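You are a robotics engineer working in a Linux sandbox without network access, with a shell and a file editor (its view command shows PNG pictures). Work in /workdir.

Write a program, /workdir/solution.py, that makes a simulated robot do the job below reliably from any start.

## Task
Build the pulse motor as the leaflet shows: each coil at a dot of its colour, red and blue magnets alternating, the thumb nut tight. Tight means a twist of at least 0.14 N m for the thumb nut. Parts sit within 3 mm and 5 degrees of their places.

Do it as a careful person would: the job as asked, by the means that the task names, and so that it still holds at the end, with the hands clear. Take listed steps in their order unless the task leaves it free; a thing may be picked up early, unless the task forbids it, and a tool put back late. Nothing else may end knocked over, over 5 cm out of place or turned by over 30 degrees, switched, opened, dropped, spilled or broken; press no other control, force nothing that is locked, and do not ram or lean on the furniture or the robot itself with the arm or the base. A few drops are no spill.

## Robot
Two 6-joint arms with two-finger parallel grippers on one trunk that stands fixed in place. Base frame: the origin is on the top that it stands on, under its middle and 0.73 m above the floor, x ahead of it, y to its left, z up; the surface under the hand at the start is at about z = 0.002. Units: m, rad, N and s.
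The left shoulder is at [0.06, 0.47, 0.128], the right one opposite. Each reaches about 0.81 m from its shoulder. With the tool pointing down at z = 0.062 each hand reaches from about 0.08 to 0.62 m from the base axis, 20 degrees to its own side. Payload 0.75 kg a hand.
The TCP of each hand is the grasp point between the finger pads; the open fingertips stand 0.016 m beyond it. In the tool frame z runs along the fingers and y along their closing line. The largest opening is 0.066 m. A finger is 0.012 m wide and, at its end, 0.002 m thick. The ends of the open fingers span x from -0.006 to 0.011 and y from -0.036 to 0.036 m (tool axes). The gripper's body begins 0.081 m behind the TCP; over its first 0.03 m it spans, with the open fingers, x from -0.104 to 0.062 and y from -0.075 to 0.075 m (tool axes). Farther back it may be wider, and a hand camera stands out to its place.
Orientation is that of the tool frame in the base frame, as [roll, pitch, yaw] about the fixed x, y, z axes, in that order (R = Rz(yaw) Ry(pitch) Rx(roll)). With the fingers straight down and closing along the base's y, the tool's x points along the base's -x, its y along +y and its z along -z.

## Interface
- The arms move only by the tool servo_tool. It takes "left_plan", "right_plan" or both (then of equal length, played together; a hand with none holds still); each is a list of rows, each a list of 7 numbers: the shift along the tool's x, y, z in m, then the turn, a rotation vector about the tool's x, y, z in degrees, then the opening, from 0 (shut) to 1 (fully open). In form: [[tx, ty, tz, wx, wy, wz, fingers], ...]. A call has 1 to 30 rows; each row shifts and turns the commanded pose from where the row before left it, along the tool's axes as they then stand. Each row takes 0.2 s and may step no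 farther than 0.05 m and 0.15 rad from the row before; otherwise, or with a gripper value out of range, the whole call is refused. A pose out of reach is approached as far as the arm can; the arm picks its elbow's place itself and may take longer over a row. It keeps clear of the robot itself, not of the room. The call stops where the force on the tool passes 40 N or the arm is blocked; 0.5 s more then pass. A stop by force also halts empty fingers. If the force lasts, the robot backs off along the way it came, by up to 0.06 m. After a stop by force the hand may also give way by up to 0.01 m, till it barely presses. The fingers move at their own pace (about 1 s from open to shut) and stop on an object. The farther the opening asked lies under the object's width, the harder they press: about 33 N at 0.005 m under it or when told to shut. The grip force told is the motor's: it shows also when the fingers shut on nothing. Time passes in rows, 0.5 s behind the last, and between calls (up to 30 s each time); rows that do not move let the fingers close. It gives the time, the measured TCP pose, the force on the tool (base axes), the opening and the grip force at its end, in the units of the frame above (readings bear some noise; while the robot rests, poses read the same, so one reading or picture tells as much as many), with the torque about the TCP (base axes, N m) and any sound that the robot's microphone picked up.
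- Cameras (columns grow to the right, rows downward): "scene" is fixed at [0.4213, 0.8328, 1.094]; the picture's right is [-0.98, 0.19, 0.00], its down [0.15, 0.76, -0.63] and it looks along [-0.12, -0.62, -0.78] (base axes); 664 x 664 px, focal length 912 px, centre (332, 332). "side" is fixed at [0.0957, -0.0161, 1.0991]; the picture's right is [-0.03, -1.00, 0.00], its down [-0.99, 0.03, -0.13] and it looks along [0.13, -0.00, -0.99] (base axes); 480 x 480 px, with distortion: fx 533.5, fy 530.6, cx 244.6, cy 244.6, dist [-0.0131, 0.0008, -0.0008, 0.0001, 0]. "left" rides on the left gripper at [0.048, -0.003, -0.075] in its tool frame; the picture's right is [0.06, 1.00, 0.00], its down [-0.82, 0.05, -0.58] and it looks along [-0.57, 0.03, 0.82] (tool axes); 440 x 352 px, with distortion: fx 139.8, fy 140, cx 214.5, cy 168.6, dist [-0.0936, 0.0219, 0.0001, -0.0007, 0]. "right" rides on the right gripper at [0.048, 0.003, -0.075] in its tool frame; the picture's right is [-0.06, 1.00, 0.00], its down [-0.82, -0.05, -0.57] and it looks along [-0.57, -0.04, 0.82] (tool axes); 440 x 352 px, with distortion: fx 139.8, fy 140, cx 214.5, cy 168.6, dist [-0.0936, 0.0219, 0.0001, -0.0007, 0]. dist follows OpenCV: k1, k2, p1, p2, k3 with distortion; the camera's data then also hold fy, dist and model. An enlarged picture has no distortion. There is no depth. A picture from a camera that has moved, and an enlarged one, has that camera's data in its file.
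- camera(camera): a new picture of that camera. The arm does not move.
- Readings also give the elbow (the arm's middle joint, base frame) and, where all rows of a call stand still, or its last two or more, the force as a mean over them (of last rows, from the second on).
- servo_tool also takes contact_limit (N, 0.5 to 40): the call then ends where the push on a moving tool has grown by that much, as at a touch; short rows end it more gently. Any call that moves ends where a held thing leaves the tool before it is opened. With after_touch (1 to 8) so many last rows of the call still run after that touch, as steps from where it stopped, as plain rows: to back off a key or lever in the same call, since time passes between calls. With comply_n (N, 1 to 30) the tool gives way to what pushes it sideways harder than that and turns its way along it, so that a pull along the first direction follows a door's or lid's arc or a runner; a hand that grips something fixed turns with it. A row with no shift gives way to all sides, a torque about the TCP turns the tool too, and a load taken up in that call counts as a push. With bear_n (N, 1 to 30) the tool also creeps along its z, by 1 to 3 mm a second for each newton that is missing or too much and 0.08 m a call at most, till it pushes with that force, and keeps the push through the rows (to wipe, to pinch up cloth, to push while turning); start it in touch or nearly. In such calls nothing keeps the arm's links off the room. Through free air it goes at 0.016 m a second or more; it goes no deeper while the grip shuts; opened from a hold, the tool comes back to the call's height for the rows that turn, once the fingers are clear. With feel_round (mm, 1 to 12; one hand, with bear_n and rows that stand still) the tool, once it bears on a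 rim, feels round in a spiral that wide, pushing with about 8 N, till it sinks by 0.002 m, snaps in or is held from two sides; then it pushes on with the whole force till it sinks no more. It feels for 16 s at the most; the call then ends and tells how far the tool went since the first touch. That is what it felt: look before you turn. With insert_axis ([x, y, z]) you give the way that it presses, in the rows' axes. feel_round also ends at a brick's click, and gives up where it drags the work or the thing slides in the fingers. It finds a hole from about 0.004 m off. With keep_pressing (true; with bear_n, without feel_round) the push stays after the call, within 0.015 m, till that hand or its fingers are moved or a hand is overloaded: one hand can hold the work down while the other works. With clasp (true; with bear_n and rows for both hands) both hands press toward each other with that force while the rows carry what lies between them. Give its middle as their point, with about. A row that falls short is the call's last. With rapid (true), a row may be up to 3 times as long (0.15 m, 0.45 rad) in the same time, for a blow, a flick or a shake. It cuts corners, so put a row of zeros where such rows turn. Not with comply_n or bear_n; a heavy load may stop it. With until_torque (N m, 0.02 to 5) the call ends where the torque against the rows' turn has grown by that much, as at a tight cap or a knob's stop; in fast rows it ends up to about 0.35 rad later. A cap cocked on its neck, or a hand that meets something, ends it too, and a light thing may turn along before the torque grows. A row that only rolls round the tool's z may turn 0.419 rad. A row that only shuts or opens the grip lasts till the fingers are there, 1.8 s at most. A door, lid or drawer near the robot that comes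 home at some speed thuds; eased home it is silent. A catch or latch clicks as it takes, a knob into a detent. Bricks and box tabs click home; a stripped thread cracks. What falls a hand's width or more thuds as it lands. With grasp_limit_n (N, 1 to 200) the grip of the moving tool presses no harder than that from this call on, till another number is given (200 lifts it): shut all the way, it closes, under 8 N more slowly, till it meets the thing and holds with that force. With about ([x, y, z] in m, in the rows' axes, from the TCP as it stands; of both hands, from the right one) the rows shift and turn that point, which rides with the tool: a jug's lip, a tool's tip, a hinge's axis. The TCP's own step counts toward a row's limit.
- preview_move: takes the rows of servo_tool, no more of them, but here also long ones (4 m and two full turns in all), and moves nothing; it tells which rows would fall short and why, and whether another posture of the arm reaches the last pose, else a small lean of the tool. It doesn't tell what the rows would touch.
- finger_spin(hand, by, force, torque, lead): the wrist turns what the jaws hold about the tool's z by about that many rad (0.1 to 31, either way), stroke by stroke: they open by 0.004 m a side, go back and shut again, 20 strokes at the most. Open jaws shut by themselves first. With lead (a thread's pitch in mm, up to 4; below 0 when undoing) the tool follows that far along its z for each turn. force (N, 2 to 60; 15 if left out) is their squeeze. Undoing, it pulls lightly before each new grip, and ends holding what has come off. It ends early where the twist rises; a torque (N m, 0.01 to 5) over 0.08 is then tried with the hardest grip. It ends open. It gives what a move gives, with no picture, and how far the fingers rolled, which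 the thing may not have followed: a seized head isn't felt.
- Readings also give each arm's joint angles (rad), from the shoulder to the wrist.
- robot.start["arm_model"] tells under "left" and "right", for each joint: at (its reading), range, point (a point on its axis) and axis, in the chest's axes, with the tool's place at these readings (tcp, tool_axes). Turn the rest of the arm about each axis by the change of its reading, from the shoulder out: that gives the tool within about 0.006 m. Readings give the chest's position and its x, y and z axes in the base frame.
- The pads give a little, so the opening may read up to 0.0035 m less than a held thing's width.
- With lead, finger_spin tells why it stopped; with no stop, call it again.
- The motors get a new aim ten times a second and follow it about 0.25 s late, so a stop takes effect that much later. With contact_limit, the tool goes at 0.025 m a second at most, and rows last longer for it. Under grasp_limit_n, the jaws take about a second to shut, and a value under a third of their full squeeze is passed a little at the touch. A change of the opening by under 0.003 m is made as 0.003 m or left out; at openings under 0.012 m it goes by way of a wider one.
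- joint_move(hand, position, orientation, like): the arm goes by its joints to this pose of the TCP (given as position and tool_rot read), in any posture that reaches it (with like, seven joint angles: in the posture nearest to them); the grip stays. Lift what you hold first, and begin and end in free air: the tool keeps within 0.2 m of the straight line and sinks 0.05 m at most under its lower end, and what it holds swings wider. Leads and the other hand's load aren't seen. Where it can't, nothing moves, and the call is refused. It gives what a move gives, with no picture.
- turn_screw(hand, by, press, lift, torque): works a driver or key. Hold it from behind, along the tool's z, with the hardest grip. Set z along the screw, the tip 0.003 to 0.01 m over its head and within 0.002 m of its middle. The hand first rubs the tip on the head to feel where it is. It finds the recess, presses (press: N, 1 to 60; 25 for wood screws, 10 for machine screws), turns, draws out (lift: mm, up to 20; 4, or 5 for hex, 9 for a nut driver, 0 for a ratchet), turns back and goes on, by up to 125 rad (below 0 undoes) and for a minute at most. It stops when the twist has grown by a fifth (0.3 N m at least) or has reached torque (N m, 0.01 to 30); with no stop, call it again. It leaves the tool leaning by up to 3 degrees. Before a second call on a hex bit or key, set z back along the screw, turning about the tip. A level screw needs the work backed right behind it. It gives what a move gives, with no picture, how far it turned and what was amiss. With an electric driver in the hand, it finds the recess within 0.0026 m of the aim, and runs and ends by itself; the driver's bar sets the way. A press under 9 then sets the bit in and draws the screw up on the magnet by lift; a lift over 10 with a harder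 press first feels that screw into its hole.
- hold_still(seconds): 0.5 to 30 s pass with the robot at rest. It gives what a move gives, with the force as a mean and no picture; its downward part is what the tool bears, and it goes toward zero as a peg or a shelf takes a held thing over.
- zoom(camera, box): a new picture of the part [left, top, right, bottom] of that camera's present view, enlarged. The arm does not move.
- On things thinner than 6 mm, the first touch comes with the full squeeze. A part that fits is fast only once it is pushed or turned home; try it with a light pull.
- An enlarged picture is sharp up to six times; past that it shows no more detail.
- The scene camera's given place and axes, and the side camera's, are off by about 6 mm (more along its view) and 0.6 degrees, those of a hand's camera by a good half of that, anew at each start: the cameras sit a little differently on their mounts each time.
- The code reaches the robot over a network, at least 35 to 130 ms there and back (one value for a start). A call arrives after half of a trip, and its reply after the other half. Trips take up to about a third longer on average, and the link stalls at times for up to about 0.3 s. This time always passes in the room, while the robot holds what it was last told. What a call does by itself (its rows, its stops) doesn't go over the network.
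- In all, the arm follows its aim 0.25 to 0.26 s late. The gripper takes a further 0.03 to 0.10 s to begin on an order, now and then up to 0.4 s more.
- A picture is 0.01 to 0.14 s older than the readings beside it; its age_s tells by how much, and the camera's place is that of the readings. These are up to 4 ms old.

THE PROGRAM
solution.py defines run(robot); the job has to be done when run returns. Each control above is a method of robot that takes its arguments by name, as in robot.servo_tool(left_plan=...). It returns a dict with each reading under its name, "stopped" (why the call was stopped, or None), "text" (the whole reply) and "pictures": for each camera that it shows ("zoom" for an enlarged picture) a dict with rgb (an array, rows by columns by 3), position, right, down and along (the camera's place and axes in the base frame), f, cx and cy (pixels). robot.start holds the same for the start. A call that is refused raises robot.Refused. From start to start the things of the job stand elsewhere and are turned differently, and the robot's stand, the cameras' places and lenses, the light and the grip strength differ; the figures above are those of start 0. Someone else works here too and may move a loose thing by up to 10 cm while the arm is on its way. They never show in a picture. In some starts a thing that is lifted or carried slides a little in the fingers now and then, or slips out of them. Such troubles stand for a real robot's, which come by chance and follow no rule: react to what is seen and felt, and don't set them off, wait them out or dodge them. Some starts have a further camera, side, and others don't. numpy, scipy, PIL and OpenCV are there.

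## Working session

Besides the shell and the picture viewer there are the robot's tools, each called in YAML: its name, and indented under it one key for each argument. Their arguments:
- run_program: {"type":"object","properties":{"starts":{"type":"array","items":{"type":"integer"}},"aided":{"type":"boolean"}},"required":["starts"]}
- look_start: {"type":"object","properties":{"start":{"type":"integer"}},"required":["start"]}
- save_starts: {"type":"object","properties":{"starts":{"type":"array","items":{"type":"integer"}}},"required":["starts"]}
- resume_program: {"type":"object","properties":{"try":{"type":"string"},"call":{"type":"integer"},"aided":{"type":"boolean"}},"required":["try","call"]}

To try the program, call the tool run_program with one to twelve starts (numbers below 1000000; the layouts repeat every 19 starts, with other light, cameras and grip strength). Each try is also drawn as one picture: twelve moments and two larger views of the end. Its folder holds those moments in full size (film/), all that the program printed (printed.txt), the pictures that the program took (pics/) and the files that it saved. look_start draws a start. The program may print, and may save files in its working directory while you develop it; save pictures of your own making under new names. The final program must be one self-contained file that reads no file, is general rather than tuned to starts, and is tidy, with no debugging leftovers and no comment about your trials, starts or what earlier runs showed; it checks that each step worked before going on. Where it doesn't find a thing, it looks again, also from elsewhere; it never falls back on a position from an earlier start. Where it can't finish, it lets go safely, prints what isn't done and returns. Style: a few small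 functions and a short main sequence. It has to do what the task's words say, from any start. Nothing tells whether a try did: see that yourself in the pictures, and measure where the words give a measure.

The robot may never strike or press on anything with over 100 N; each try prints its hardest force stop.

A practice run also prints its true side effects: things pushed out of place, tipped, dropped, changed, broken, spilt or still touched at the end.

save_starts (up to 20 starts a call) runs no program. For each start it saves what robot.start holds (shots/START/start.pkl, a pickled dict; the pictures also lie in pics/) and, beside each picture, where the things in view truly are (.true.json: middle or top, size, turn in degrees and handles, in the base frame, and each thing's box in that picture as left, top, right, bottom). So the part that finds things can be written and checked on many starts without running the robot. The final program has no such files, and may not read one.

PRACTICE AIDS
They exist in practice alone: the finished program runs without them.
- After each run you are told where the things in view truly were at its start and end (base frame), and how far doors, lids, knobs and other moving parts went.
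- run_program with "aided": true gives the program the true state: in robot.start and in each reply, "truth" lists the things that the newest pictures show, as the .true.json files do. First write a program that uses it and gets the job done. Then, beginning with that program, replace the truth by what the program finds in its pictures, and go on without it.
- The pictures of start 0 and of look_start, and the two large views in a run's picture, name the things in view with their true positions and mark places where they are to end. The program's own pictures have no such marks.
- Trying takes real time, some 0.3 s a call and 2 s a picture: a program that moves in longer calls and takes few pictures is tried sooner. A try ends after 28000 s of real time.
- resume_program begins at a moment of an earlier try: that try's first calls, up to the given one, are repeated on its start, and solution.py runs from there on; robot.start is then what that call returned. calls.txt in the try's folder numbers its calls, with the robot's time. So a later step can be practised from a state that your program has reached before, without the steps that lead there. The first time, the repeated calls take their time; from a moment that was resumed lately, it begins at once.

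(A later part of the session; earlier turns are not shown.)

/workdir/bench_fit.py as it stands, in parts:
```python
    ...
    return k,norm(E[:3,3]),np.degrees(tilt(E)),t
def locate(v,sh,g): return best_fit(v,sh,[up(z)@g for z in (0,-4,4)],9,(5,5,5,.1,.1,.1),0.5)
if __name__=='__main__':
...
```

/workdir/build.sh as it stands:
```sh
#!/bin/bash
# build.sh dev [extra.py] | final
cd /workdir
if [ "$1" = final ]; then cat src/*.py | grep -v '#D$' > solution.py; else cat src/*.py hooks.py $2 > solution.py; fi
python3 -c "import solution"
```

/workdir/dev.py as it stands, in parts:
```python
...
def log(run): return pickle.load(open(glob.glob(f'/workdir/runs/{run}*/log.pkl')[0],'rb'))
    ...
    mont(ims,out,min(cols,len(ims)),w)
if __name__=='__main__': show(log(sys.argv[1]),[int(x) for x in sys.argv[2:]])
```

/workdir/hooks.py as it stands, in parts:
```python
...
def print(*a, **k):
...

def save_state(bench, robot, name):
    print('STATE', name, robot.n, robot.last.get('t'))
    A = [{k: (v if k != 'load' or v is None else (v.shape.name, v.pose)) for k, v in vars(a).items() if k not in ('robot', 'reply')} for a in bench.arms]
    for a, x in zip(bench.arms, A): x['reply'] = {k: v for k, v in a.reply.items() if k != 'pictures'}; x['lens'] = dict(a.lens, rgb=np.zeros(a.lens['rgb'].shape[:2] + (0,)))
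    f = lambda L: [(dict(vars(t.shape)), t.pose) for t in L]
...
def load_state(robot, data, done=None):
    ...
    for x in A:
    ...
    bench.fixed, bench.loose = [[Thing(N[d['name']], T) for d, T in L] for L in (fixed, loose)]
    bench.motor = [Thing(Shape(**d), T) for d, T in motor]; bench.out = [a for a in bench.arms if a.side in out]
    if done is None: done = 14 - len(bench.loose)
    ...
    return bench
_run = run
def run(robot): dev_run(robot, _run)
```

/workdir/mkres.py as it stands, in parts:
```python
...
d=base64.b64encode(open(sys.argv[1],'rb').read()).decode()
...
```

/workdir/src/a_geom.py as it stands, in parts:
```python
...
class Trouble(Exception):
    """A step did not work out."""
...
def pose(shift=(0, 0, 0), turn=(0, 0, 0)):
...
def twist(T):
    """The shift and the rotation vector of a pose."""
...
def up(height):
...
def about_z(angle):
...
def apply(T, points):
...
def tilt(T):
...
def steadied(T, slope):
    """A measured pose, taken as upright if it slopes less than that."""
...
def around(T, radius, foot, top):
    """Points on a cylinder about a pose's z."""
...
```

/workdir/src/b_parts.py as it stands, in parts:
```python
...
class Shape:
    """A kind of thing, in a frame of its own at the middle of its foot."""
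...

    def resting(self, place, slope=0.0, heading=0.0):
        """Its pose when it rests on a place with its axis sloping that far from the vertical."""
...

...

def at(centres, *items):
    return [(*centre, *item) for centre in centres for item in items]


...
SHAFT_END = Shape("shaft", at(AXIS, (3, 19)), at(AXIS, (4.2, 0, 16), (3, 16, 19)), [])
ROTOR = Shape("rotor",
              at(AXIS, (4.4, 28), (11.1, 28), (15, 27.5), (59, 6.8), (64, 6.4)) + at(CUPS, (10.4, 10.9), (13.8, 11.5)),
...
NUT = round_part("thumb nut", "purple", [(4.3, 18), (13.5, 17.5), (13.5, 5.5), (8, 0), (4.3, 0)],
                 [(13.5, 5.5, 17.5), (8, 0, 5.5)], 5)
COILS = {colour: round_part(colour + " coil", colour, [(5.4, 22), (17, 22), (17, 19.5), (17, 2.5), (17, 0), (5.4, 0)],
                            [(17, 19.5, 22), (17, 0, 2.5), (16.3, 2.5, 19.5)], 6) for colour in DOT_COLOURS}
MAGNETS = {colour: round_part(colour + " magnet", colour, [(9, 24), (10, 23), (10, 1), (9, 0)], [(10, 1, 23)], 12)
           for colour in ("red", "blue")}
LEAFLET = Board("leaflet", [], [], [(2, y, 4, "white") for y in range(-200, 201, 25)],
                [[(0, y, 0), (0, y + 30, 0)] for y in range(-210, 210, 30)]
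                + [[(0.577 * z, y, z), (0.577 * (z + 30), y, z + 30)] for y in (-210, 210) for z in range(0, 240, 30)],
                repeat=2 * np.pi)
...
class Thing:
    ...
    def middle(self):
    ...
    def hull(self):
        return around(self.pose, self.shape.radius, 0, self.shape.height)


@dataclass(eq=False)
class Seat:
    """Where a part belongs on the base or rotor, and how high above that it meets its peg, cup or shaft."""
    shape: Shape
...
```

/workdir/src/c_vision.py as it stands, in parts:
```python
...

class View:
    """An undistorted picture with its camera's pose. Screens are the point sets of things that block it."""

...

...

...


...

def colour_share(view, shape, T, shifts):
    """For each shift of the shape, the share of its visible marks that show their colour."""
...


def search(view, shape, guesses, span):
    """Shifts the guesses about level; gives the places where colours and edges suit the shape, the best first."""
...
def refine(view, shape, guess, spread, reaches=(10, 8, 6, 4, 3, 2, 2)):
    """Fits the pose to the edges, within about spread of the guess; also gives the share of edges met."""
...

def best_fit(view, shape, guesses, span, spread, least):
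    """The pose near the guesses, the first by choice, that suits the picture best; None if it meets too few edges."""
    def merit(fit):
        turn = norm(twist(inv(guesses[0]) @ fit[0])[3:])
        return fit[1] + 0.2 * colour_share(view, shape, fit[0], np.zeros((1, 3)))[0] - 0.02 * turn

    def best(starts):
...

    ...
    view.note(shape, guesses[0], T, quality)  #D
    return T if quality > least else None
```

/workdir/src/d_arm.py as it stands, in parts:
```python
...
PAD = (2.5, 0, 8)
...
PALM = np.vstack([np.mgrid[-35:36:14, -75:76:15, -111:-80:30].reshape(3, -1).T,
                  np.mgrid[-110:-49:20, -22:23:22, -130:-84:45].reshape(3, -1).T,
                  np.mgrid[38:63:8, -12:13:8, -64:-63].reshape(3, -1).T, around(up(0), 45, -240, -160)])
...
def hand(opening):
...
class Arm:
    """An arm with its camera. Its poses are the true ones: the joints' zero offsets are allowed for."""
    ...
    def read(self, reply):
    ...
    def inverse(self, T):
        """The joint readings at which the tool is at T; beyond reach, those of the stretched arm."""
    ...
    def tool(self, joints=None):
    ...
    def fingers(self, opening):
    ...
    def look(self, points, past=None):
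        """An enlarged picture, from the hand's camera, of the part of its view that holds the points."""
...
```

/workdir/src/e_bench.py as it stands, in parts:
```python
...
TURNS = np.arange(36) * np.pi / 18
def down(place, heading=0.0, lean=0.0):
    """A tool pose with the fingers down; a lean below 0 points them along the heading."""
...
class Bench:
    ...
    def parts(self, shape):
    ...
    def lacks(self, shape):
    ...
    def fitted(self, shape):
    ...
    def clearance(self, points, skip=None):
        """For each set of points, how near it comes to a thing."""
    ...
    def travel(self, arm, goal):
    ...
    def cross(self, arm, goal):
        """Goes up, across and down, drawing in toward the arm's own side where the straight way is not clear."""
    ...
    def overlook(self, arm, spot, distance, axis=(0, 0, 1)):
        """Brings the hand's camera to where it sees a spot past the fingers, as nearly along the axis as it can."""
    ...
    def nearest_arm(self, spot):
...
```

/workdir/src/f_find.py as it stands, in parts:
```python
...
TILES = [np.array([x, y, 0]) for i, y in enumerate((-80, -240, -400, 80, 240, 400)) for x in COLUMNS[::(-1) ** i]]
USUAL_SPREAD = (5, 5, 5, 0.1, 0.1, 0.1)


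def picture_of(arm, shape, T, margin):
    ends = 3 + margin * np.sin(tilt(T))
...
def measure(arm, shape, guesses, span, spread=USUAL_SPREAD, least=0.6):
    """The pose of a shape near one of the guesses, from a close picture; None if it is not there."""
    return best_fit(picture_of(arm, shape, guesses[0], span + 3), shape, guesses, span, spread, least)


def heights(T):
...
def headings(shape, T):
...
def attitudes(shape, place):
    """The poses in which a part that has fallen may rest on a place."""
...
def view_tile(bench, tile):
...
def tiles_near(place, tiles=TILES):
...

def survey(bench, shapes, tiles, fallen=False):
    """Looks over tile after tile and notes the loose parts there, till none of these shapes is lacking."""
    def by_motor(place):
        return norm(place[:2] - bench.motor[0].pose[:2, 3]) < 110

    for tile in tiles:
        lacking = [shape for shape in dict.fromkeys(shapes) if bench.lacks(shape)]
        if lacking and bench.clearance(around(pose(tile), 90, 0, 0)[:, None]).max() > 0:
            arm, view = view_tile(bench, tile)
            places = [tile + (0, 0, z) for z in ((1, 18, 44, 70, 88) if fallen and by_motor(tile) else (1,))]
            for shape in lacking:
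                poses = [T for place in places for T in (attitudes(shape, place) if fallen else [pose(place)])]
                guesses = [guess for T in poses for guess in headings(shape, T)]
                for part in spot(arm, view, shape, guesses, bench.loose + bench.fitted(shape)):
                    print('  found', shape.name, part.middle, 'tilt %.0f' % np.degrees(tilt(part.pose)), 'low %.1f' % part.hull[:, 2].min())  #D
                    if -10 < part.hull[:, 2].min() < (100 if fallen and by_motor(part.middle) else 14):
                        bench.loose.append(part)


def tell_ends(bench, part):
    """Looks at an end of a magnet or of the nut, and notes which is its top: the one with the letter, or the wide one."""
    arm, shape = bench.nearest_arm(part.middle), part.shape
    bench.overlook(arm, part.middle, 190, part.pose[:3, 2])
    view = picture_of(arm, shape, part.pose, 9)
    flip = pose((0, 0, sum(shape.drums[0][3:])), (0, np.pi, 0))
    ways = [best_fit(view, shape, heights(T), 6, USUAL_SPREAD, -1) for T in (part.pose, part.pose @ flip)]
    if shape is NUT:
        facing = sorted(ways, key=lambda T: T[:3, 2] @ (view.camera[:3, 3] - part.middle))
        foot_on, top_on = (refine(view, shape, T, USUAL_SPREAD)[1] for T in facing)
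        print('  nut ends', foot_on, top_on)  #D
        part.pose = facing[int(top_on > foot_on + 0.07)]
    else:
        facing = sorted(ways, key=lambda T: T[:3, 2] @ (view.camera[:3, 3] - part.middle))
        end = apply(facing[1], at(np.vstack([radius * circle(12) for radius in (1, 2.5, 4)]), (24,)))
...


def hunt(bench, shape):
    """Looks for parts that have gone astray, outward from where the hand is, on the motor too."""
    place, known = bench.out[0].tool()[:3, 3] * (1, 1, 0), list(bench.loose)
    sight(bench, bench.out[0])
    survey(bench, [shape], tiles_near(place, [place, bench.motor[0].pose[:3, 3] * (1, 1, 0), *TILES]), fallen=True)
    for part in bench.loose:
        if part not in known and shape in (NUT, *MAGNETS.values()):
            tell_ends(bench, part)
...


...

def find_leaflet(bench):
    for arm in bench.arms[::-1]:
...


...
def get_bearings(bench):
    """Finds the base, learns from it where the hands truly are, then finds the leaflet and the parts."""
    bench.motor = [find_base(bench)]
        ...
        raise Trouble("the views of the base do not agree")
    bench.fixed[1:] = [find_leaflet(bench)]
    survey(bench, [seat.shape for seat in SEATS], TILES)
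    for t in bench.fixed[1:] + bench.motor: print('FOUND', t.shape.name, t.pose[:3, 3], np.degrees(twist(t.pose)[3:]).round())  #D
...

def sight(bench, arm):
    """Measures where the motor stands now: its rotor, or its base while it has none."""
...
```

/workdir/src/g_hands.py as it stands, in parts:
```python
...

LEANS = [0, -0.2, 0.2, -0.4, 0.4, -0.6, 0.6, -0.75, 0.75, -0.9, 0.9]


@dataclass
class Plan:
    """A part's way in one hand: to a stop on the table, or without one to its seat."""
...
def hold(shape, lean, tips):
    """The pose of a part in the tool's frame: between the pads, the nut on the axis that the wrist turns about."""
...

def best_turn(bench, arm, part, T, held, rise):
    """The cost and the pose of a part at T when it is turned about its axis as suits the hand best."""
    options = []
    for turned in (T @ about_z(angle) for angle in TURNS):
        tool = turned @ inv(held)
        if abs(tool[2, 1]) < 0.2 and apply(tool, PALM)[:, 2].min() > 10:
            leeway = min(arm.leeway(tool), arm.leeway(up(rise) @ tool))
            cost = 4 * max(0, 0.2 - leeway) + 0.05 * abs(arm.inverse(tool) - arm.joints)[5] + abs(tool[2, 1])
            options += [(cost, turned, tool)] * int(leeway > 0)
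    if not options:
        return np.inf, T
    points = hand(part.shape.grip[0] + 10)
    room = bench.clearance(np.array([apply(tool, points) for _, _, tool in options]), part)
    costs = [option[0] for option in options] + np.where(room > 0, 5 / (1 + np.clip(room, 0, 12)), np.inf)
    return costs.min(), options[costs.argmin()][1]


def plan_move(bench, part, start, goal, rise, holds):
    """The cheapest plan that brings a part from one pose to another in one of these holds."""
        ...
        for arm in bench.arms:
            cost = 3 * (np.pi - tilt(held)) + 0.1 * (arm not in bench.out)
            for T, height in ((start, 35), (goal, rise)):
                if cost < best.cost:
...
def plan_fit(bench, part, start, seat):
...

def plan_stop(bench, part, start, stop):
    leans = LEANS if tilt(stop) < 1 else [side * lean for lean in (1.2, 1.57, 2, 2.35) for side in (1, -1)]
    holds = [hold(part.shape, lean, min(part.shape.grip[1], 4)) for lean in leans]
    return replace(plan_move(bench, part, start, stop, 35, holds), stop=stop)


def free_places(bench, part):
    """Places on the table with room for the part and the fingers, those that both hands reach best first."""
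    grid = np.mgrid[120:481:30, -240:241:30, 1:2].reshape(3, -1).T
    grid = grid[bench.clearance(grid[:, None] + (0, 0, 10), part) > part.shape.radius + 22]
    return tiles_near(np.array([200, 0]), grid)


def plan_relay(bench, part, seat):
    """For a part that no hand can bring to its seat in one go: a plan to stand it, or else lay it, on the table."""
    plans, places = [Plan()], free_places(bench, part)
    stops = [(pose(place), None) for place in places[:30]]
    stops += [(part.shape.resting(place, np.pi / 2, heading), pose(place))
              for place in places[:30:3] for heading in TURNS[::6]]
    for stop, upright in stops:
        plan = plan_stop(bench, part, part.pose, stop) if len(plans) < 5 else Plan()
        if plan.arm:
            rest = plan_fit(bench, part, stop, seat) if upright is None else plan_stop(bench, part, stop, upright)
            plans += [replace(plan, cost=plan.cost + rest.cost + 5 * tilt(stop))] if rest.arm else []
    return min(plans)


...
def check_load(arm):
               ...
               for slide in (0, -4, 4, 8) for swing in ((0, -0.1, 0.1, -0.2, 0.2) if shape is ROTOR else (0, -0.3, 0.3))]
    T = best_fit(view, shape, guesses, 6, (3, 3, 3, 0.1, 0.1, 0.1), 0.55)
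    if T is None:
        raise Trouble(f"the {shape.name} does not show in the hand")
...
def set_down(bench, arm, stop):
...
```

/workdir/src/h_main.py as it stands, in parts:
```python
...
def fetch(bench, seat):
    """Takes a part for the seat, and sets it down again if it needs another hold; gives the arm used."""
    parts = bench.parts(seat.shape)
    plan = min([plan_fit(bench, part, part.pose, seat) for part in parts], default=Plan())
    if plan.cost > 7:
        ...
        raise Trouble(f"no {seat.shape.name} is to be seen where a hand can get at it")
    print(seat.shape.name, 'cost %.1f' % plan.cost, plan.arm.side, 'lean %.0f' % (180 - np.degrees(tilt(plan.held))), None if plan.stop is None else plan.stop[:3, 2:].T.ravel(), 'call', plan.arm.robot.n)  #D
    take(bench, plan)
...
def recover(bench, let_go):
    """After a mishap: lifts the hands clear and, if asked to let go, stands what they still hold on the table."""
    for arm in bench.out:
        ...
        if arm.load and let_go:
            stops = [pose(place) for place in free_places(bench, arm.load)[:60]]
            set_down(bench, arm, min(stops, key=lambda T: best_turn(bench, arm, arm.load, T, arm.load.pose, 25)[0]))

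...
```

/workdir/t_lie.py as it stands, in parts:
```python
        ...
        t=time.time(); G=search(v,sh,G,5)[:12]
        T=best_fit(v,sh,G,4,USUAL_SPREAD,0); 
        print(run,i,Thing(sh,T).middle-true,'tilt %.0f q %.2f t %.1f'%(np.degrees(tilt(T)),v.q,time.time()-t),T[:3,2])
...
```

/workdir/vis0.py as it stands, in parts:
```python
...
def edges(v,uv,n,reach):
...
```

```bash
cd /workdir && python3 - <<'E'
import re
def sub(f,a,b,n=1):
    s=open(f).read(); assert s.count(a)>=1,(f,a); open(f,'w').write(s.replace(a,b) if n==0 else s.replace(a,b,n))
def fn(f,name,new):
    s=open(f).read(); m=re.search(r'^def '+name+r'\(.*?(?=\n\n\n|\n*\Z)',s,re.S|re.M); assert m,name
    open(f,'w').write(s[:m.start()]+new.strip('\n')+s[m.end():])
open('ed.py','w').write('''import re
def sub(f,a,b,n=1):
    s=open(f).read(); assert s.count(a)>=1,(f,a); open(f,'w').write(s.replace(a,b) if n==0 else s.replace(a,b,n))
def fn(f,name,new):
    s=open(f).read(); m=re.search(r'^def '+name+r'\\(.*?(?=\\n\\n\\n|\\n*\\Z)',s,re.S|re.M); assert m,name
    open(f,'w').write(s[:m.start()]+new.strip('\\n')+s[m.end():])
''')
B,C,F,G,H='src/b_parts.py','src/c_vision.py','src/f_find.py','src/g_hands.py','src/h_main.py'
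sub(B,'''def at(centres''','''class Wheel(Shape):
    """The rotor: it is open between its rim, hub, cups and spokes."""

    def distance(self, points):
        across, along = np.moveaxis(np.sort(abs(points[..., :2])), -1, 0)
        out = np.hypot(across, along)
        window = np.min([59 - out, out - 15, np.hypot(across, along - 48) - 13.8, across - 7], axis=0)
        return np.maximum(super().distance(points), window)


def at(centres''')
sub(B,'ROTOR = Shape("rotor"','ROTOR = Wheel("rotor"')
sub(B,'''[(9, 24), (10, 23), (10, 1), (9, 0)], [(10, 1, 23)], 12)
           for colour''','''[(9, 24), (10, 23), (10, 1), (9, 0), (7.5, 0)],
                              [(10, 1, 23), (9, 0, 1)], 12) for colour''')
sub(B,'''    def resting(self''','''    def width(self, held):
        """Its size between the fingers when it has that pose in the tool's frame."""
        return self.height if abs(held[1, 2]) > 0.7 else self.grip[0]

    def resting(self''')
sub(C,'''def best_fit(view, shape, guesses, span, spread, least):
    """The pose near the guesses, the first by choice, that suits the picture best; None if it meets too few edges."""
    def merit(fit):
        turn = norm(twist(inv(guesses[0]) @ fit[0])[3:])
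        return fit[1] + 0.2 * colour_share(view, shape, fit[0], np.zeros((1, 3)))[0] - 0.02 * turn
''','''def best_fit(view, shape, guesses, span, spread=USUAL_SPREAD):
    """The pose near the guesses, the first by choice, that suits the picture best, and the share of edges met."""
    def merit(fit):
        return fit[1] + 0.2 * colour_share(view, shape, fit[0])[0] - 0.02 * norm(twist(inv(guesses[0]) @ fit[0])[3:])
''')
sub(C,'    return T if quality > least else None','    return T, quality')
sub(C,'def colour_share(view, shape, T, shifts):','def colour_share(view, shape, T, shifts=np.zeros((1, 3))):')
sub(C,'class View:','USUAL_SPREAD = (5, 5, 5, 0.1, 0.1, 0.1)\n\n\nclass View:')
sub(F,'USUAL_SPREAD = (5, 5, 5, 0.1, 0.1, 0.1)\n','')
sub(F,'''    return best_fit(picture_of(arm, shape, guesses[0], span + 3), shape, guesses, span, spread, least)''',
'''    T, quality = best_fit(picture_of(arm, shape, guesses[0], span + 3), shape, guesses, span, spread)
    return T if quality > least else None''')
fn(F,'spot','''
def in_line(view, places, thing):
    """Which of the places show at the same spot of the picture as a thing."""
    ray = thing.middle - view.camera[:3, 3]
    return norm(np.cross(places - view.camera[:3, 3], ray), axis=-1) < 12 * norm(ray)


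def candidates(view, shape, guesses, known):
    """For each of a few spots of the picture that look like the shape, the poses that it may have there."""
    hits = np.reshape(search(view, shape, guesses, 90), (-1, 4, 4))
    middles, left = hits[:, :3] @ (0, 0, shape.height / 2, 1), np.ones(len(hits), bool)
    for thing in known:
        left &= ~in_line(view, middles, thing)
    for _ in range(4):
        if left.any():
            group = left & in_line(view, middles, Thing(shape, hits[left][0]))
            left &= ~group
            T, quality = max([refine(view, shape, hit, (3, 3, 8, *[0.05 + 0.1 * tilt(hit)] * 3), (4, 3, 2, 2))
                              for hit in hits[group][:12]], key=lambda fit: fit[1])
            if quality > 0.55:
                yield [T, *hits[group][:12]]


def spot(arm, view, shape, guesses, known=()):
    """The things of a shape in the picture of a tile, besides the known ones, each confirmed by a closer look."""
    known = list(known)
    for poses in candidates(view, shape, guesses, known):
        close = picture_of(arm, shape, poses[0], 7)
        T, quality = best_fit(close, shape, poses, 4)
        thing = Thing(shape, T if shape.repeat else steadied(T, 0.2))
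        if quality > 0.65 and colour_share(close, shape, T)[0] > 0.3:
            if not any(in_line(view, thing.middle, other) for other in known):
                known.append(thing)
                yield thing
''')
fn(F,'survey','''
def survey(bench, shapes, tiles, fallen=False):
    """Looks over tile after tile and notes the loose parts there, till none of these shapes is lacking."""
    def levels(place):
        return (1, 18, 44, 70, 88) if fallen and norm(place[:2] - bench.motor[0].pose[:2, 3]) < 110 else (1,)

    for tile in tiles:
        lacking = [shape for shape in dict.fromkeys(shapes) if bench.lacks(shape)]
        if lacking and bench.clearance(around(pose(tile), 90, 0, 0)[:, None]).max() > 0:
            (arm, view), found = view_tile(bench, tile), []
            for shape in lacking:
                guesses = [guess for z in levels(tile) for T in attitudes(shape, tile + (0, 0, z))[:None if fallen else 1]
                           for guess in headings(shape, T)]
                found += spot(arm, view, shape, guesses, bench.loose + bench.fitted(shape) + found)
            for part in found:
                print('  found', part.shape.name, part.middle, 'tilt %.0f' % np.degrees(tilt(part.pose)), 'low %.1f' % part.low, 'room %.1f' % bench.clearance(part.middle[None]))  #D
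                if -10 < part.low < max(levels(part.middle)) + 13 and bench.clearance(part.middle[None]) > -8:
                    if not fallen or tell_ends(bench, part):
                        bench.loose.append(part)
''')
fn(F,'tell_ends','''
def tell_ends(bench, part):
    """Looks at an end of a part to learn which way round it is; gives whether it is there at all."""
    arm, shape = bench.nearest_arm(part.middle), part.shape
    bench.overlook(arm, part.middle, 190, part.pose[:3, 2])
    view, flip = picture_of(arm, shape, part.pose, 9), pose((0, 0, shape.height), (0, np.pi, 0))
    ways = sorted([part.pose, part.pose @ flip], key=lambda T: T[:3, 2] @ (view.camera[:3, 3] - part.middle))
    foot_on, top_on = (best_fit(view, shape, [T @ up(z) for z in (0, -5, 5)] + heights(T)[1:], 6) for T in ways)
    print('  ends foot %.2f top %.2f' % (foot_on[1], top_on[1]))  #D
    T, quality = foot_on if shape in (NUT, *MAGNETS.values()) and foot_on[1] > top_on[1] - 0.05 else top_on
    part.pose = steadied(T, 0.1)
    print('  ends', part.middle, part.pose[:3, 2])  #D
    return quality > 0.55
''')
fn(F,'hunt','''
def hunt(bench, shape):
    """Looks for parts that have gone astray, outward from where the hand is, on the motor too."""
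    place = bench.out[0].tool()[:3, 3] * (1, 1, 0)
    sight(bench, bench.out[0])
    survey(bench, [shape], tiles_near(place, [place, bench.motor[0].pose[:3, 3] * (1, 1, 0), *TILES]), fallen=True)
''')
fn(F,'find_leaflet','''
def find_leaflets(bench, y):
    """The leaflet that stands ahead at about that y, as a list of one or none."""
    for x, aside in ((330, -70), (250, -70), (330, 70), (250, 70)):
        arm = bench.nearest_arm((x, y + aside))
        bench.travel(arm, down((x, y + aside, 250), lean=-0.6))
        view = arm.look(np.mgrid[80:301:220, -330:331:660, 0:151:150].reshape(3, -1).T + (x, y, 0))
        guesses = [pose((x + 180, y, 0), (0, 0, angle)) for angle in np.arange(-0.2, 0.2, 0.015)]
        T, quality = best_fit(view, LEAFLET, guesses, 150, (10, 10, 1, 0.003, 0.01, 0.05))
        if quality > 0.5:
            return [Thing(LEAFLET, T)]
    return []
''')
sub(F,'''    bench.fixed[1:] = [find_leaflet(bench)]
''','''    bench.fixed[1:] = find_leaflets(bench, 600) + find_leaflets(bench, 0)
    if not any(abs(leaflet.pose[1, 3]) < 300 for leaflet in bench.fixed[1:]):
        raise Trouble("the leaflet is nowhere to be seen")
''')
sub(F,'then finds the leaflet and the parts','then finds the leaflets and the parts')
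sub(B,'''        return around(self.pose, self.shape.radius, 0, self.shape.height)
''','''        return around(self.pose, self.shape.radius, 0, self.shape.height)

    @property
    def low(self):
        return self.hull[:, 2].min()
''')
E
grep -n "grip\[0\]\|hull\[" src/*.py
```

```text
src/b_parts.py:39:        return self.height if abs(held[1, 2]) > 0.7 else self.grip[0]
src/b_parts.py:132:        return self.hull[:, 2].min()
src/g_hands.py:38:    points = hand(part.shape.grip[0] + 10)
src/g_hands.py:92:    return arm.load is not None and arm.gap > arm.load.shape.grip[0] - 6
src/g_hands.py:113:    arm.opening = part.shape.grip[0] + 12
src/g_hands.py:122:    grasp = up(max(0, part.hull[:, 2].min() + 2 - apply(grasp, hand(arm.opening))[:, 2].min())) @ grasp
src/g_hands.py:157:    arm.fingers(part.shape.grip[0] + room)
src/g_hands.py:245:    arm.fingers(NUT.grip[0] + 14)
```

```bash
cd /workdir && python3 - <<'E'
from ed import *
B,C,F,G,H='src/b_parts.py','src/c_vision.py','src/f_find.py','src/g_hands.py','src/h_main.py'
fn(F,'spot','''
def spot(arm, view, shape, guesses, known=()):
    """The things of a shape in the picture of a tile, besides the known ones, each confirmed by a closer look."""
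    found = []
    for poses in candidates(view, shape, guesses, known):
        close = picture_of(arm, shape, poses[0], 7)
        T, quality = best_fit(close, shape, poses, 4)
        thing = Thing(shape, T if shape.repeat else steadied(T, 0.2))
        is_new = not any(in_line(view, thing.middle, other) for other in [*known, *found])
        if is_new and quality > 0.65 and colour_share(close, shape, T)[0] > 0.3:
            found.append(thing)
    return found
''')
fn(F,'survey','''
def survey(bench, shapes, tiles, fallen=False):
    """Looks over tile after tile and notes the loose parts there, till none of these shapes is lacking."""
    def floors(place):
        return (1, 18, 44, 70, 88) if fallen and norm(place[:2] - bench.motor[0].pose[:2, 3]) < 110 else (1,)

    for tile in tiles:
        lacking = [shape for shape in dict.fromkeys(shapes) if bench.lacks(shape)]
        if lacking and bench.clearance(around(pose(tile), 90, 0, 0)[:, None]).max() > 0:
            arm, view = view_tile(bench, tile)
            places = [tile + (0, 0, z) for z in floors(tile)]
            for shape in lacking:
                poses = [T for place in places for T in (attitudes(shape, place) if fallen else [pose(place)])]
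                guesses = [guess for T in poses for guess in headings(shape, T)]
                for part in spot(arm, view, shape, guesses, bench.loose + bench.fitted(shape)):
                    print('  found', part.shape.name, part.middle, 'tilt %.0f' % np.degrees(tilt(part.pose)), 'low %.1f' % part.low, 'room %.1f' % bench.clearance(part.middle[None]))  #D
                    rests = -10 < part.low < max(floors(part.middle)) + 13 and bench.clearance(part.middle[None]) > -8
                    if rests and (not fallen or tell_ends(bench, part)):
                        bench.loose.append(part)
''')
fn(G,'best_turn','''
def best_turn(bench, arm, part, T, held, rise):
    """The cost and the pose of a part at T when it is turned about its axis as suits the hand best."""
    options = []
    for turned in (T @ about_z(angle) for angle in TURNS):
        tool = turned @ inv(held)
        if abs(tool[2, 1]) < 0.2 and apply(tool, PALM)[:, 2].min() > 10:
            leeway = min(arm.leeway(tool), arm.leeway(up(rise) @ tool))
            cost = 4 * max(0, 0.2 - leeway) + 0.05 * abs(arm.inverse(tool) - arm.joints)[5]
            options += [(cost + abs(tool[2, 1]) + 1 + tool[2, 2], turned, tool)] * int(leeway > 0)
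    if not options:
        return np.inf, T
    points = hand(part.shape.width(held) + 10)
    room = bench.clearance(np.array([apply(tool, points) for _, _, tool in options]), part)
    cramp = np.where(room > -2.5, 5 / (1 + np.clip(room, 0, 12)) - 4 * np.minimum(room, 0), np.inf)
    costs = [option[0] for option in options] + cramp
    return costs.min(), options[costs.argmin()][1]
''')
sub(G,'''            cost = 3 * (np.pi - tilt(held)) + 0.1 * (arm not in bench.out)
''','''            cost = 3 * (np.pi - tilt(held)) + 0.1 * (arm not in bench.out)
''')
fn(G,'plan_stop','''
def plan_stop(bench, part, start, stop):
    """Besides the usual holds, a part on the motor may be taken by its upper edge, and a lying one by its ends."""
    shape = part.shape
    leans = LEANS if tilt(stop) < 1 else [side * lean for lean in (1.2, 1.57, 2, 2.35) for side in (1, -1)]
    holds = [hold(shape, lean, min(shape.grip[1], 4)) for lean in leans]
    if Thing(shape, start).low > ON_MOTOR:
        holds += [up(min(5, shape.height - 8)) @ held for held in holds]
        holds += [pose(PAD, (np.pi / 2, 0, 0)) @ pose((0, depth * shape.radius, -shape.height / 2)) for depth in (0.5, 1)]
    return replace(plan_move(bench, part, start, stop, 35, holds), stop=stop)
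''')
fn(G,'free_places','''
def stops(bench, part):
    """Poses on the table, standing and then lying, with room for the fingers and where both hands reach best."""
    grid = np.mgrid[120:481:30, -240:241:30, 1:2].reshape(3, -1).T
    grid = grid[bench.clearance(grid[:, None] + (0, 0, 10), part) > part.shape.radius + 22]
    places = tiles_near(np.array([200, 0]), grid)[:30]
    return [pose(place) for place in places] + [part.shape.resting(place, np.pi / 2, heading)
                                                for place in places[::3] for heading in TURNS[::6]]
''')
fn(G,'plan_relay','''
def plan_relay(bench, part, seat):
    """For a part that no hand can bring to its seat in one go: a plan to stand it, or else lay it, on the table."""
    plans = [Plan()]
    for stop in stops(bench, part):
        lying, upright = tilt(stop) > 1, pose((*Thing(part.shape, stop).middle[:2], 1))
        if sum((tilt(plan.stop) > 1) == lying for plan in plans[1:]) < 4 and min(plans).cost > 12 * lying:
            plan = plan_stop(bench, part, part.pose, stop)
            if plan.arm:
                rest = plan_stop(bench, part, stop, upright) if lying else plan_fit(bench, part, stop, seat)
                plans += [replace(plan, cost=plan.cost + rest.cost + 3 * lying)] if rest.arm else []
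    return min(plans)
''')
sub(G,'''0.9, -0.9]''' if False else '''-0.9, 0.9]
''','''-0.9, 0.9]
ON_MOTOR = 12  # a part whose lowest point is higher than this is not on the table
''')
sub(G,'arm.load.shape.grip[0] - 6','arm.load.shape.width(arm.load.pose) - 6')
sub(G,'''    T = best_fit(view, shape, guesses, 6, (3, 3, 3, 0.1, 0.1, 0.1), 0.55)
    if T is None:''','''    T, quality = best_fit(view, shape, guesses, 6, (3, 3, 3, 0.1, 0.1, 0.1))
    if quality < 0.55:''')
sub(G,'''    arm.opening = part.shape.grip[0] + 12
''','''    width = part.shape.width(held)
    room = bench.clearance(apply(part.pose @ inv(held), hand(width + 10)), part)
    arm.opening = width + float(np.clip(10 + 2 * room, 6, 12))
''')
sub(G,'part.hull[:, 2].min() + 2','part.low + 2')
sub(G,'arm.fingers(part.shape.grip[0] + room)','arm.fingers(part.shape.width(inv(grasp) @ part.pose) + room)')
sub(H,'''    parts = bench.parts(seat.shape)
''','''    parts = [part for part in bench.parts(seat.shape) if part.low > ON_MOTOR] or bench.parts(seat.shape)
''')
sub(H,'''            stops = [pose(place) for place in free_places(bench, arm.load)[:60]]
            set_down(bench, arm, min(stops, key=lambda T: best_turn(bench, arm, arm.load, T, arm.load.pose, 25)[0]))''',
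'''            set_down(bench, arm, min(stops(bench, arm.load),
                                     key=lambda T: best_turn(bench, arm, arm.load, T, arm.load.pose, 25)[0] + 5 * tilt(T)))''')
sub(H,'stands what they still hold','sets what they still hold')
sub('hooks.py',"bench.motor = [Thing(Shape(**d), T) for d, T in motor]","bench.motor = [Thing((Wheel if d['name'] == 'rotor' else Shape)(**d), T) for d, T in motor]")
sub('bench_fit.py',"best_fit(v,sh,[up(z)@g for z in (0,-4,4)],9,(5,5,5,.1,.1,.1),0.5)","best_fit(v,sh,[up(z)@g for z in (0,-4,4)],9)[0]")
sub('t_lie.py',"best_fit(v,sh,G,4,USUAL_SPREAD,0)","best_fit(v,sh,G,4)[0]")
E
./build.sh dev; python3 t_lie.py; cat mkres.py; ls runs/015_start5/*.pkl runs/015_start6/*.pkl
```

```text
015_start5 127 [-4.12 -2.02  0.99] tilt 90 q 0.82 t 0.4 [-0.98 -0.19 -0.01]
015_start5 130 [-4.44 -0.19  1.52] tilt 91 q 0.82 t 0.4 [-0.98 -0.2  -0.01]
015_start5 133 [-4.64 -2.75  1.47] tilt 89 q 0.82 t 0.4 [-0.98 -0.19  0.02]
015_start5 135 [-4.48 -1.82  1.88] tilt 90 q 0.66 t 0.5 [-0.98 -0.19 -0.  ]
015_start3 127 [ 1.93  1.21 -0.59] tilt 90 q 0.88 t 0.4 [-0.12 -0.99 -0.01]
015_start3 129 [ 1.31  1.13 -0.78] tilt 90 q 0.86 t 0.4 [-0.12 -0.99 -0.01]
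015_start3 131 [ 1.18 -0.43 -1.94] tilt 90 q 0.83 t 0.4 [-0.11 -0.99  0.  ]
015_start3 133 [ 1.05  1.18 -0.27] tilt 92 q 0.71 t 0.4 [-0.12 -0.99 -0.03]
015_start1 122 [-16.29 -13.13   4.47] tilt 20 q 0.53 t 0.4 [0.33 0.09 0.94]
015_start1 151 [-3.16  2.77  0.54] tilt 90 q 0.86 t 0.4 [ 0.2  -0.98 -0.01]
015_start1 152 [-2.76  3.01 -0.59] tilt 90 q 0.85 t 0.4 [ 0.2  -0.98 -0.  ]
015_start1 153 [-3.08  2.71  0.04] tilt 90 q 0.84 t 0.4 [ 0.2  -0.98 -0.  ]
import sys,base64
# mkres.py state.pkl body.py -> x_res.py
d=base64.b64encode(open(sys.argv[1],'rb').read()).decode()
open('x_res.py','w').write("import base64\nSTATE=base64.b64decode('%s')\n"%d+open(sys.argv[2]).read()+"\ndef run(robot): dev_run(robot, lambda r: body(r, load_state(r, STATE)))\n")
runs/015_start5/log.pkl
runs/015_start5/s0.pkl
runs/015_start5/s1.pkl
runs/015_start5/s2.pkl
runs/015_start5/s3.pkl
runs/015_start5/s4.pkl
runs/015_start5/s5.pkl
runs/015_start5/s6.pkl
runs/015_start5/s7.pkl
runs/015_start5/s8.pkl
runs/015_start5/s9.pkl
runs/015_start5/t211.pkl
runs/015_start5/t321.pkl
runs/015_start5/t445.pkl
runs/015_start5/t505.pkl
runs/015_start5/t529.pkl
runs/015_start5/t553.pkl
runs/015_start5/t576.pkl
runs/015_start5/t590.pkl
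runs/015_start5/t613.pkl
runs/015_start5/t636.pkl
runs/015_start6/log.pkl
runs/015_start6/s0.pkl
runs/015_start6/s1.pkl
runs/015_start6/s2.pkl
runs/015_start6/s3.pkl
runs/015_start6/s4.pkl
runs/015_start6/s5.pkl
runs/015_start6/t162.pkl
runs/015_start6/t194.pkl
runs/015_start6/t212.pkl
runs/015_start6/t263.pkl
runs/015_start6/t305.pkl
runs/015_start6/t337.pkl
runs/015_start6/t353.pkl
runs/015_start6/t363.pkl
runs/015_start6/t372.pkl
runs/015_start6/t382.pkl
runs/015_start6/t396.pkl
runs/015_start6/t406.pkl
runs/015_start6/t415.pkl
```

```bash
cd /workdir && cat > t_plan.py <<'E'
from dev import *
h=open('hooks.py').read(); exec(h[h.index('def save_state'):h.index('_run = run')])
def lying(sh,mid,axis): 
    return sh.resting(np.array(mid)-(0,0,sh.radius),np.pi/2,np.arctan2(axis[1],axis[0]))
def rep(b,part):
    seat=b.to_do[0]; t=time.time()
    for k in range(4):
        p=plan_fit(b,part,part.pose,seat)
        if p.cost>7: p=min(p,plan_relay(b,part,seat))
        if not p.arm: print('    none'); break
        c,T=best_turn(b,p.arm,part,part.pose,p.held,35); tool=T@inv(p.held)
        print('    cost %.1f'%p.cost,p.arm.side,'lean %.0f'%(180-np.degrees(tilt(p.held))),'ends' if abs(p.held[1,2])>.7 else 'sides','mid in tool',Thing(part.shape,p.held).middle,'tool z',tool[:3,2],'room %.1f'%b.clearance(apply(tool,hand(part.shape.width(p.held)+10)),part),None if p.stop is None else (p.stop[:3,3],p.stop[:3,2]),'t %.1f'%(time.time()-t))
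        if p.stop is None: break
        part.pose=p.stop
if __name__=='__main__':
  g=max(log('015_start6')[129]['fits'],key=lambda f:f[3])[2]
  g0=[f[2] for e in log('015_start6')[70:80] for f in e['fits'] if f[0]['name']=='green coil' and tilt(f[2])>1 and f[3]>.65][0]
  R=MAGNETS['red']
  for run,st,sh,T in [('6','t162',COILS['green'],g0),('6','t353',COILS['green'],g),('5','t321',R,lying(R,(371,-29,51),(.98,.19))),('5','t321',R,lying(R,(371,-29,51),(-.98,-.19))),('3','t356',R,lying(R,(198,-164,10),(.12,.99))),('3','t356',R,lying(R,(198,-164,10),(-.12,-.99))),('2','t363',R,lying(R,(446,-21,12),(1,.3))),('2','t363',R,lying(R,(446,-21,12),(-1,-.3)))]:
    b=load_state(None,open(f'runs/015_start{run}/{st}.pkl','rb').read()); part=Thing(sh,T); b.loose.append(part); print(run,st,part.middle,T[:3,2]); rep(b,part)
E
python3 t_plan.py
```

```text
Traceback (most recent call last):
  File "/workdir/t_plan.py", line 17, in <module>
    g0=[f[2] for e in log('015_start6')[70:80] for f in e['fits'] if f[0]['name']=='green coil' and tilt(f[2])>1 and f[3]>.65][0]
       ~~~~~~~~~~~~~~~~~~~~~~~~~~~~~~~~~~~~~~~~~~~~~~~~~~~~~~~~~~~~~~~~~~~~~~~~~~~~~~~~~~~~~~~~~~~~~~~~~~~~~~~~~~~~~~~~~~~~~~~^^^
IndexError: list index out of range
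```

```bash
cd /workdir && sed -i "s/log('015_start6')\[70:80\]/log('015_start6')/" t_plan.py && python3 t_plan.py
```

```text
6 t162 [321.44 -53.98  34.95] [-0.93  0.36  0.  ]
    cost 13.2 right lean 34 sides mid in tool [ 0.81  0.   15.47] tool z [ 0.8  -0.21 -0.56] room -1.0 (array([150.,   0.,   1.]), array([0., 0., 1.])) t 2.1
    cost 1.0 right lean 0 sides mid in tool [ 2.5  0.  11. ] tool z [-0. -0. -1.] room 19.5 None t 2.3
6 t353 [306.91 -64.83  35.47] [ 0.88 -0.48 -0.01]
    cost 15.8 right lean 52 sides mid in tool [ 4.59  0.   14.66] tool z [-0.55  0.3  -0.78] room -1.3 (array([150.,  30.,   1.]), array([0., 0., 1.])) t 2.0
    cost 1.0 right lean 0 sides mid in tool [ 2.5  0.  11. ] tool z [-0.  0. -1.] room 13.9 None t 2.2
5 t321 [371. -29.  51.] [0.98 0.19 0.  ]
    cost 19.3 right lean 90 sides mid in tool [ 1.01  0.   13.  ] tool z [-0.03  0.17 -0.98] room -0.3 (array([204.25,  -9.96,  11.  ]), array([0.5 , 0.87, 0.  ])) t 2.7
    cost 5.6 left lean 43 sides mid in tool [-4.62  0.   15.64] tool z [-0.26 -0.69 -0.67] room 2.9 None t 2.7
5 t321 [371. -29.  51.] [-0.98 -0.19  0.  ]
    cost 13.7 right lean 43 sides mid in tool [-4.62  0.   15.64] tool z [ 0.7   0.26 -0.67] room -1.2 None t 3.5
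3 t356 [ 198. -164.   10.] [0.12 0.99 0.  ]
    cost 4.7 left lean 43 sides mid in tool [-4.62  0.   15.64] tool z [-0.09 -0.73 -0.68] room 17.0 None t 0.1
3 t356 [ 198. -164.   10.] [-0.12 -0.99  0.  ]
    cost 4.7 right lean 43 sides mid in tool [-4.62  0.   15.64] tool z [-0.03  0.74 -0.67] room 26.0 None t 0.1
2 t363 [446. -21.  12.] [0.96 0.29 0.  ]
    cost 13.3 right lean 90 sides mid in tool [1.01 0.   8.  ] tool z [-0.05  0.17 -0.98] room 10.9 (array([204.25,  -9.96,  11.  ]), array([0.5 , 0.87, 0.  ])) t 0.8
    cost 4.5 left lean 43 sides mid in tool [-4.62  0.   15.64] tool z [-0.37 -0.63 -0.68] room 31.7 None t 0.9
2 t363 [446. -21.  12.] [-0.96 -0.29  0.  ]
    cost 13.4 right lean 90 sides mid in tool [1.01 0.   8.  ] tool z [-0.05  0.17 -0.98] room 10.3 (array([204.25,  -9.96,  11.  ]), array([0.5 , 0.87, 0.  ])) t 1.3
    cost 4.5 left lean 43 sides mid in tool [-4.62  0.   15.64] tool z [-0.37 -0.63 -0.68] room 31.7 None t 1.3
```

```bash
cd /workdir && sed -i 's/- 4 \* np.minimum(room, 0)/- 8 * np.minimum(room, 0)/' src/g_hands.py && cat > x_drop.py <<'E'

# ---- drop injection (practice only)
_send = Arm.send; DROPPED = set(); RNG = [None]; BENCH = [None]
CHANCE = {'spacer': .7, 'coil': .3, 'rotor': .4, 'magnet': .6, 'collar': 1.2, 'nut': 1.2}
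_binit = Bench.__init__
def _b(self, robot):
    _binit(self, robot); BENCH[0] = self
    RNG[0] = np.random.default_rng(int(abs(robot.start['left_position'][0]) * 1e4) + int(time.time()))
Bench.__init__ = _b
def truth_of(robot, shape):
    return [(np.round(1000 * np.array(t['centre'])).tolist(), t['tilt']) for t in getattr(robot._r, '_none', None) or robot.__dict__.get('truth', []) if all(w in t['name'] for w in shape.name.split())]
def send(self, rows, **options):
    n = len(BENCH[0].done)
    if self.load and self.opening == 0 and len(rows) > 3 and n not in DROPPED and RNG[0].random() < CHANCE[self.load.shape.name.split()[-1]] * min(len(rows), 14) / 40:
        DROPPED.add(n); k = int(RNG[0].integers(1, len(rows)))
        rows = [r[:6] + [(self.gap + 6) / 66 if i >= k else 0] for i, r in enumerate(rows[:k + 2])]
        _send(self, rows); self.aim = None
        self.robot.hold_still(seconds=2); r = self.robot.camera(camera='scene'); a = truth_of(self.robot, self.load.shape)
        self.robot.camera(camera=self.side)
        print('INJECT', self.load.shape.name, 'at', self.tool()[:3, 3].round(), 'base', BENCH[0].motor[0].pose[:2, 3].round(), a, truth_of(self.robot, self.load.shape))
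        raise Trouble('injected drop of the ' + self.load.shape.name)
    return _send(self, rows, **options)
Arm.send = send
E
./build.sh dev x_drop.py
```

```text
(no output)
```

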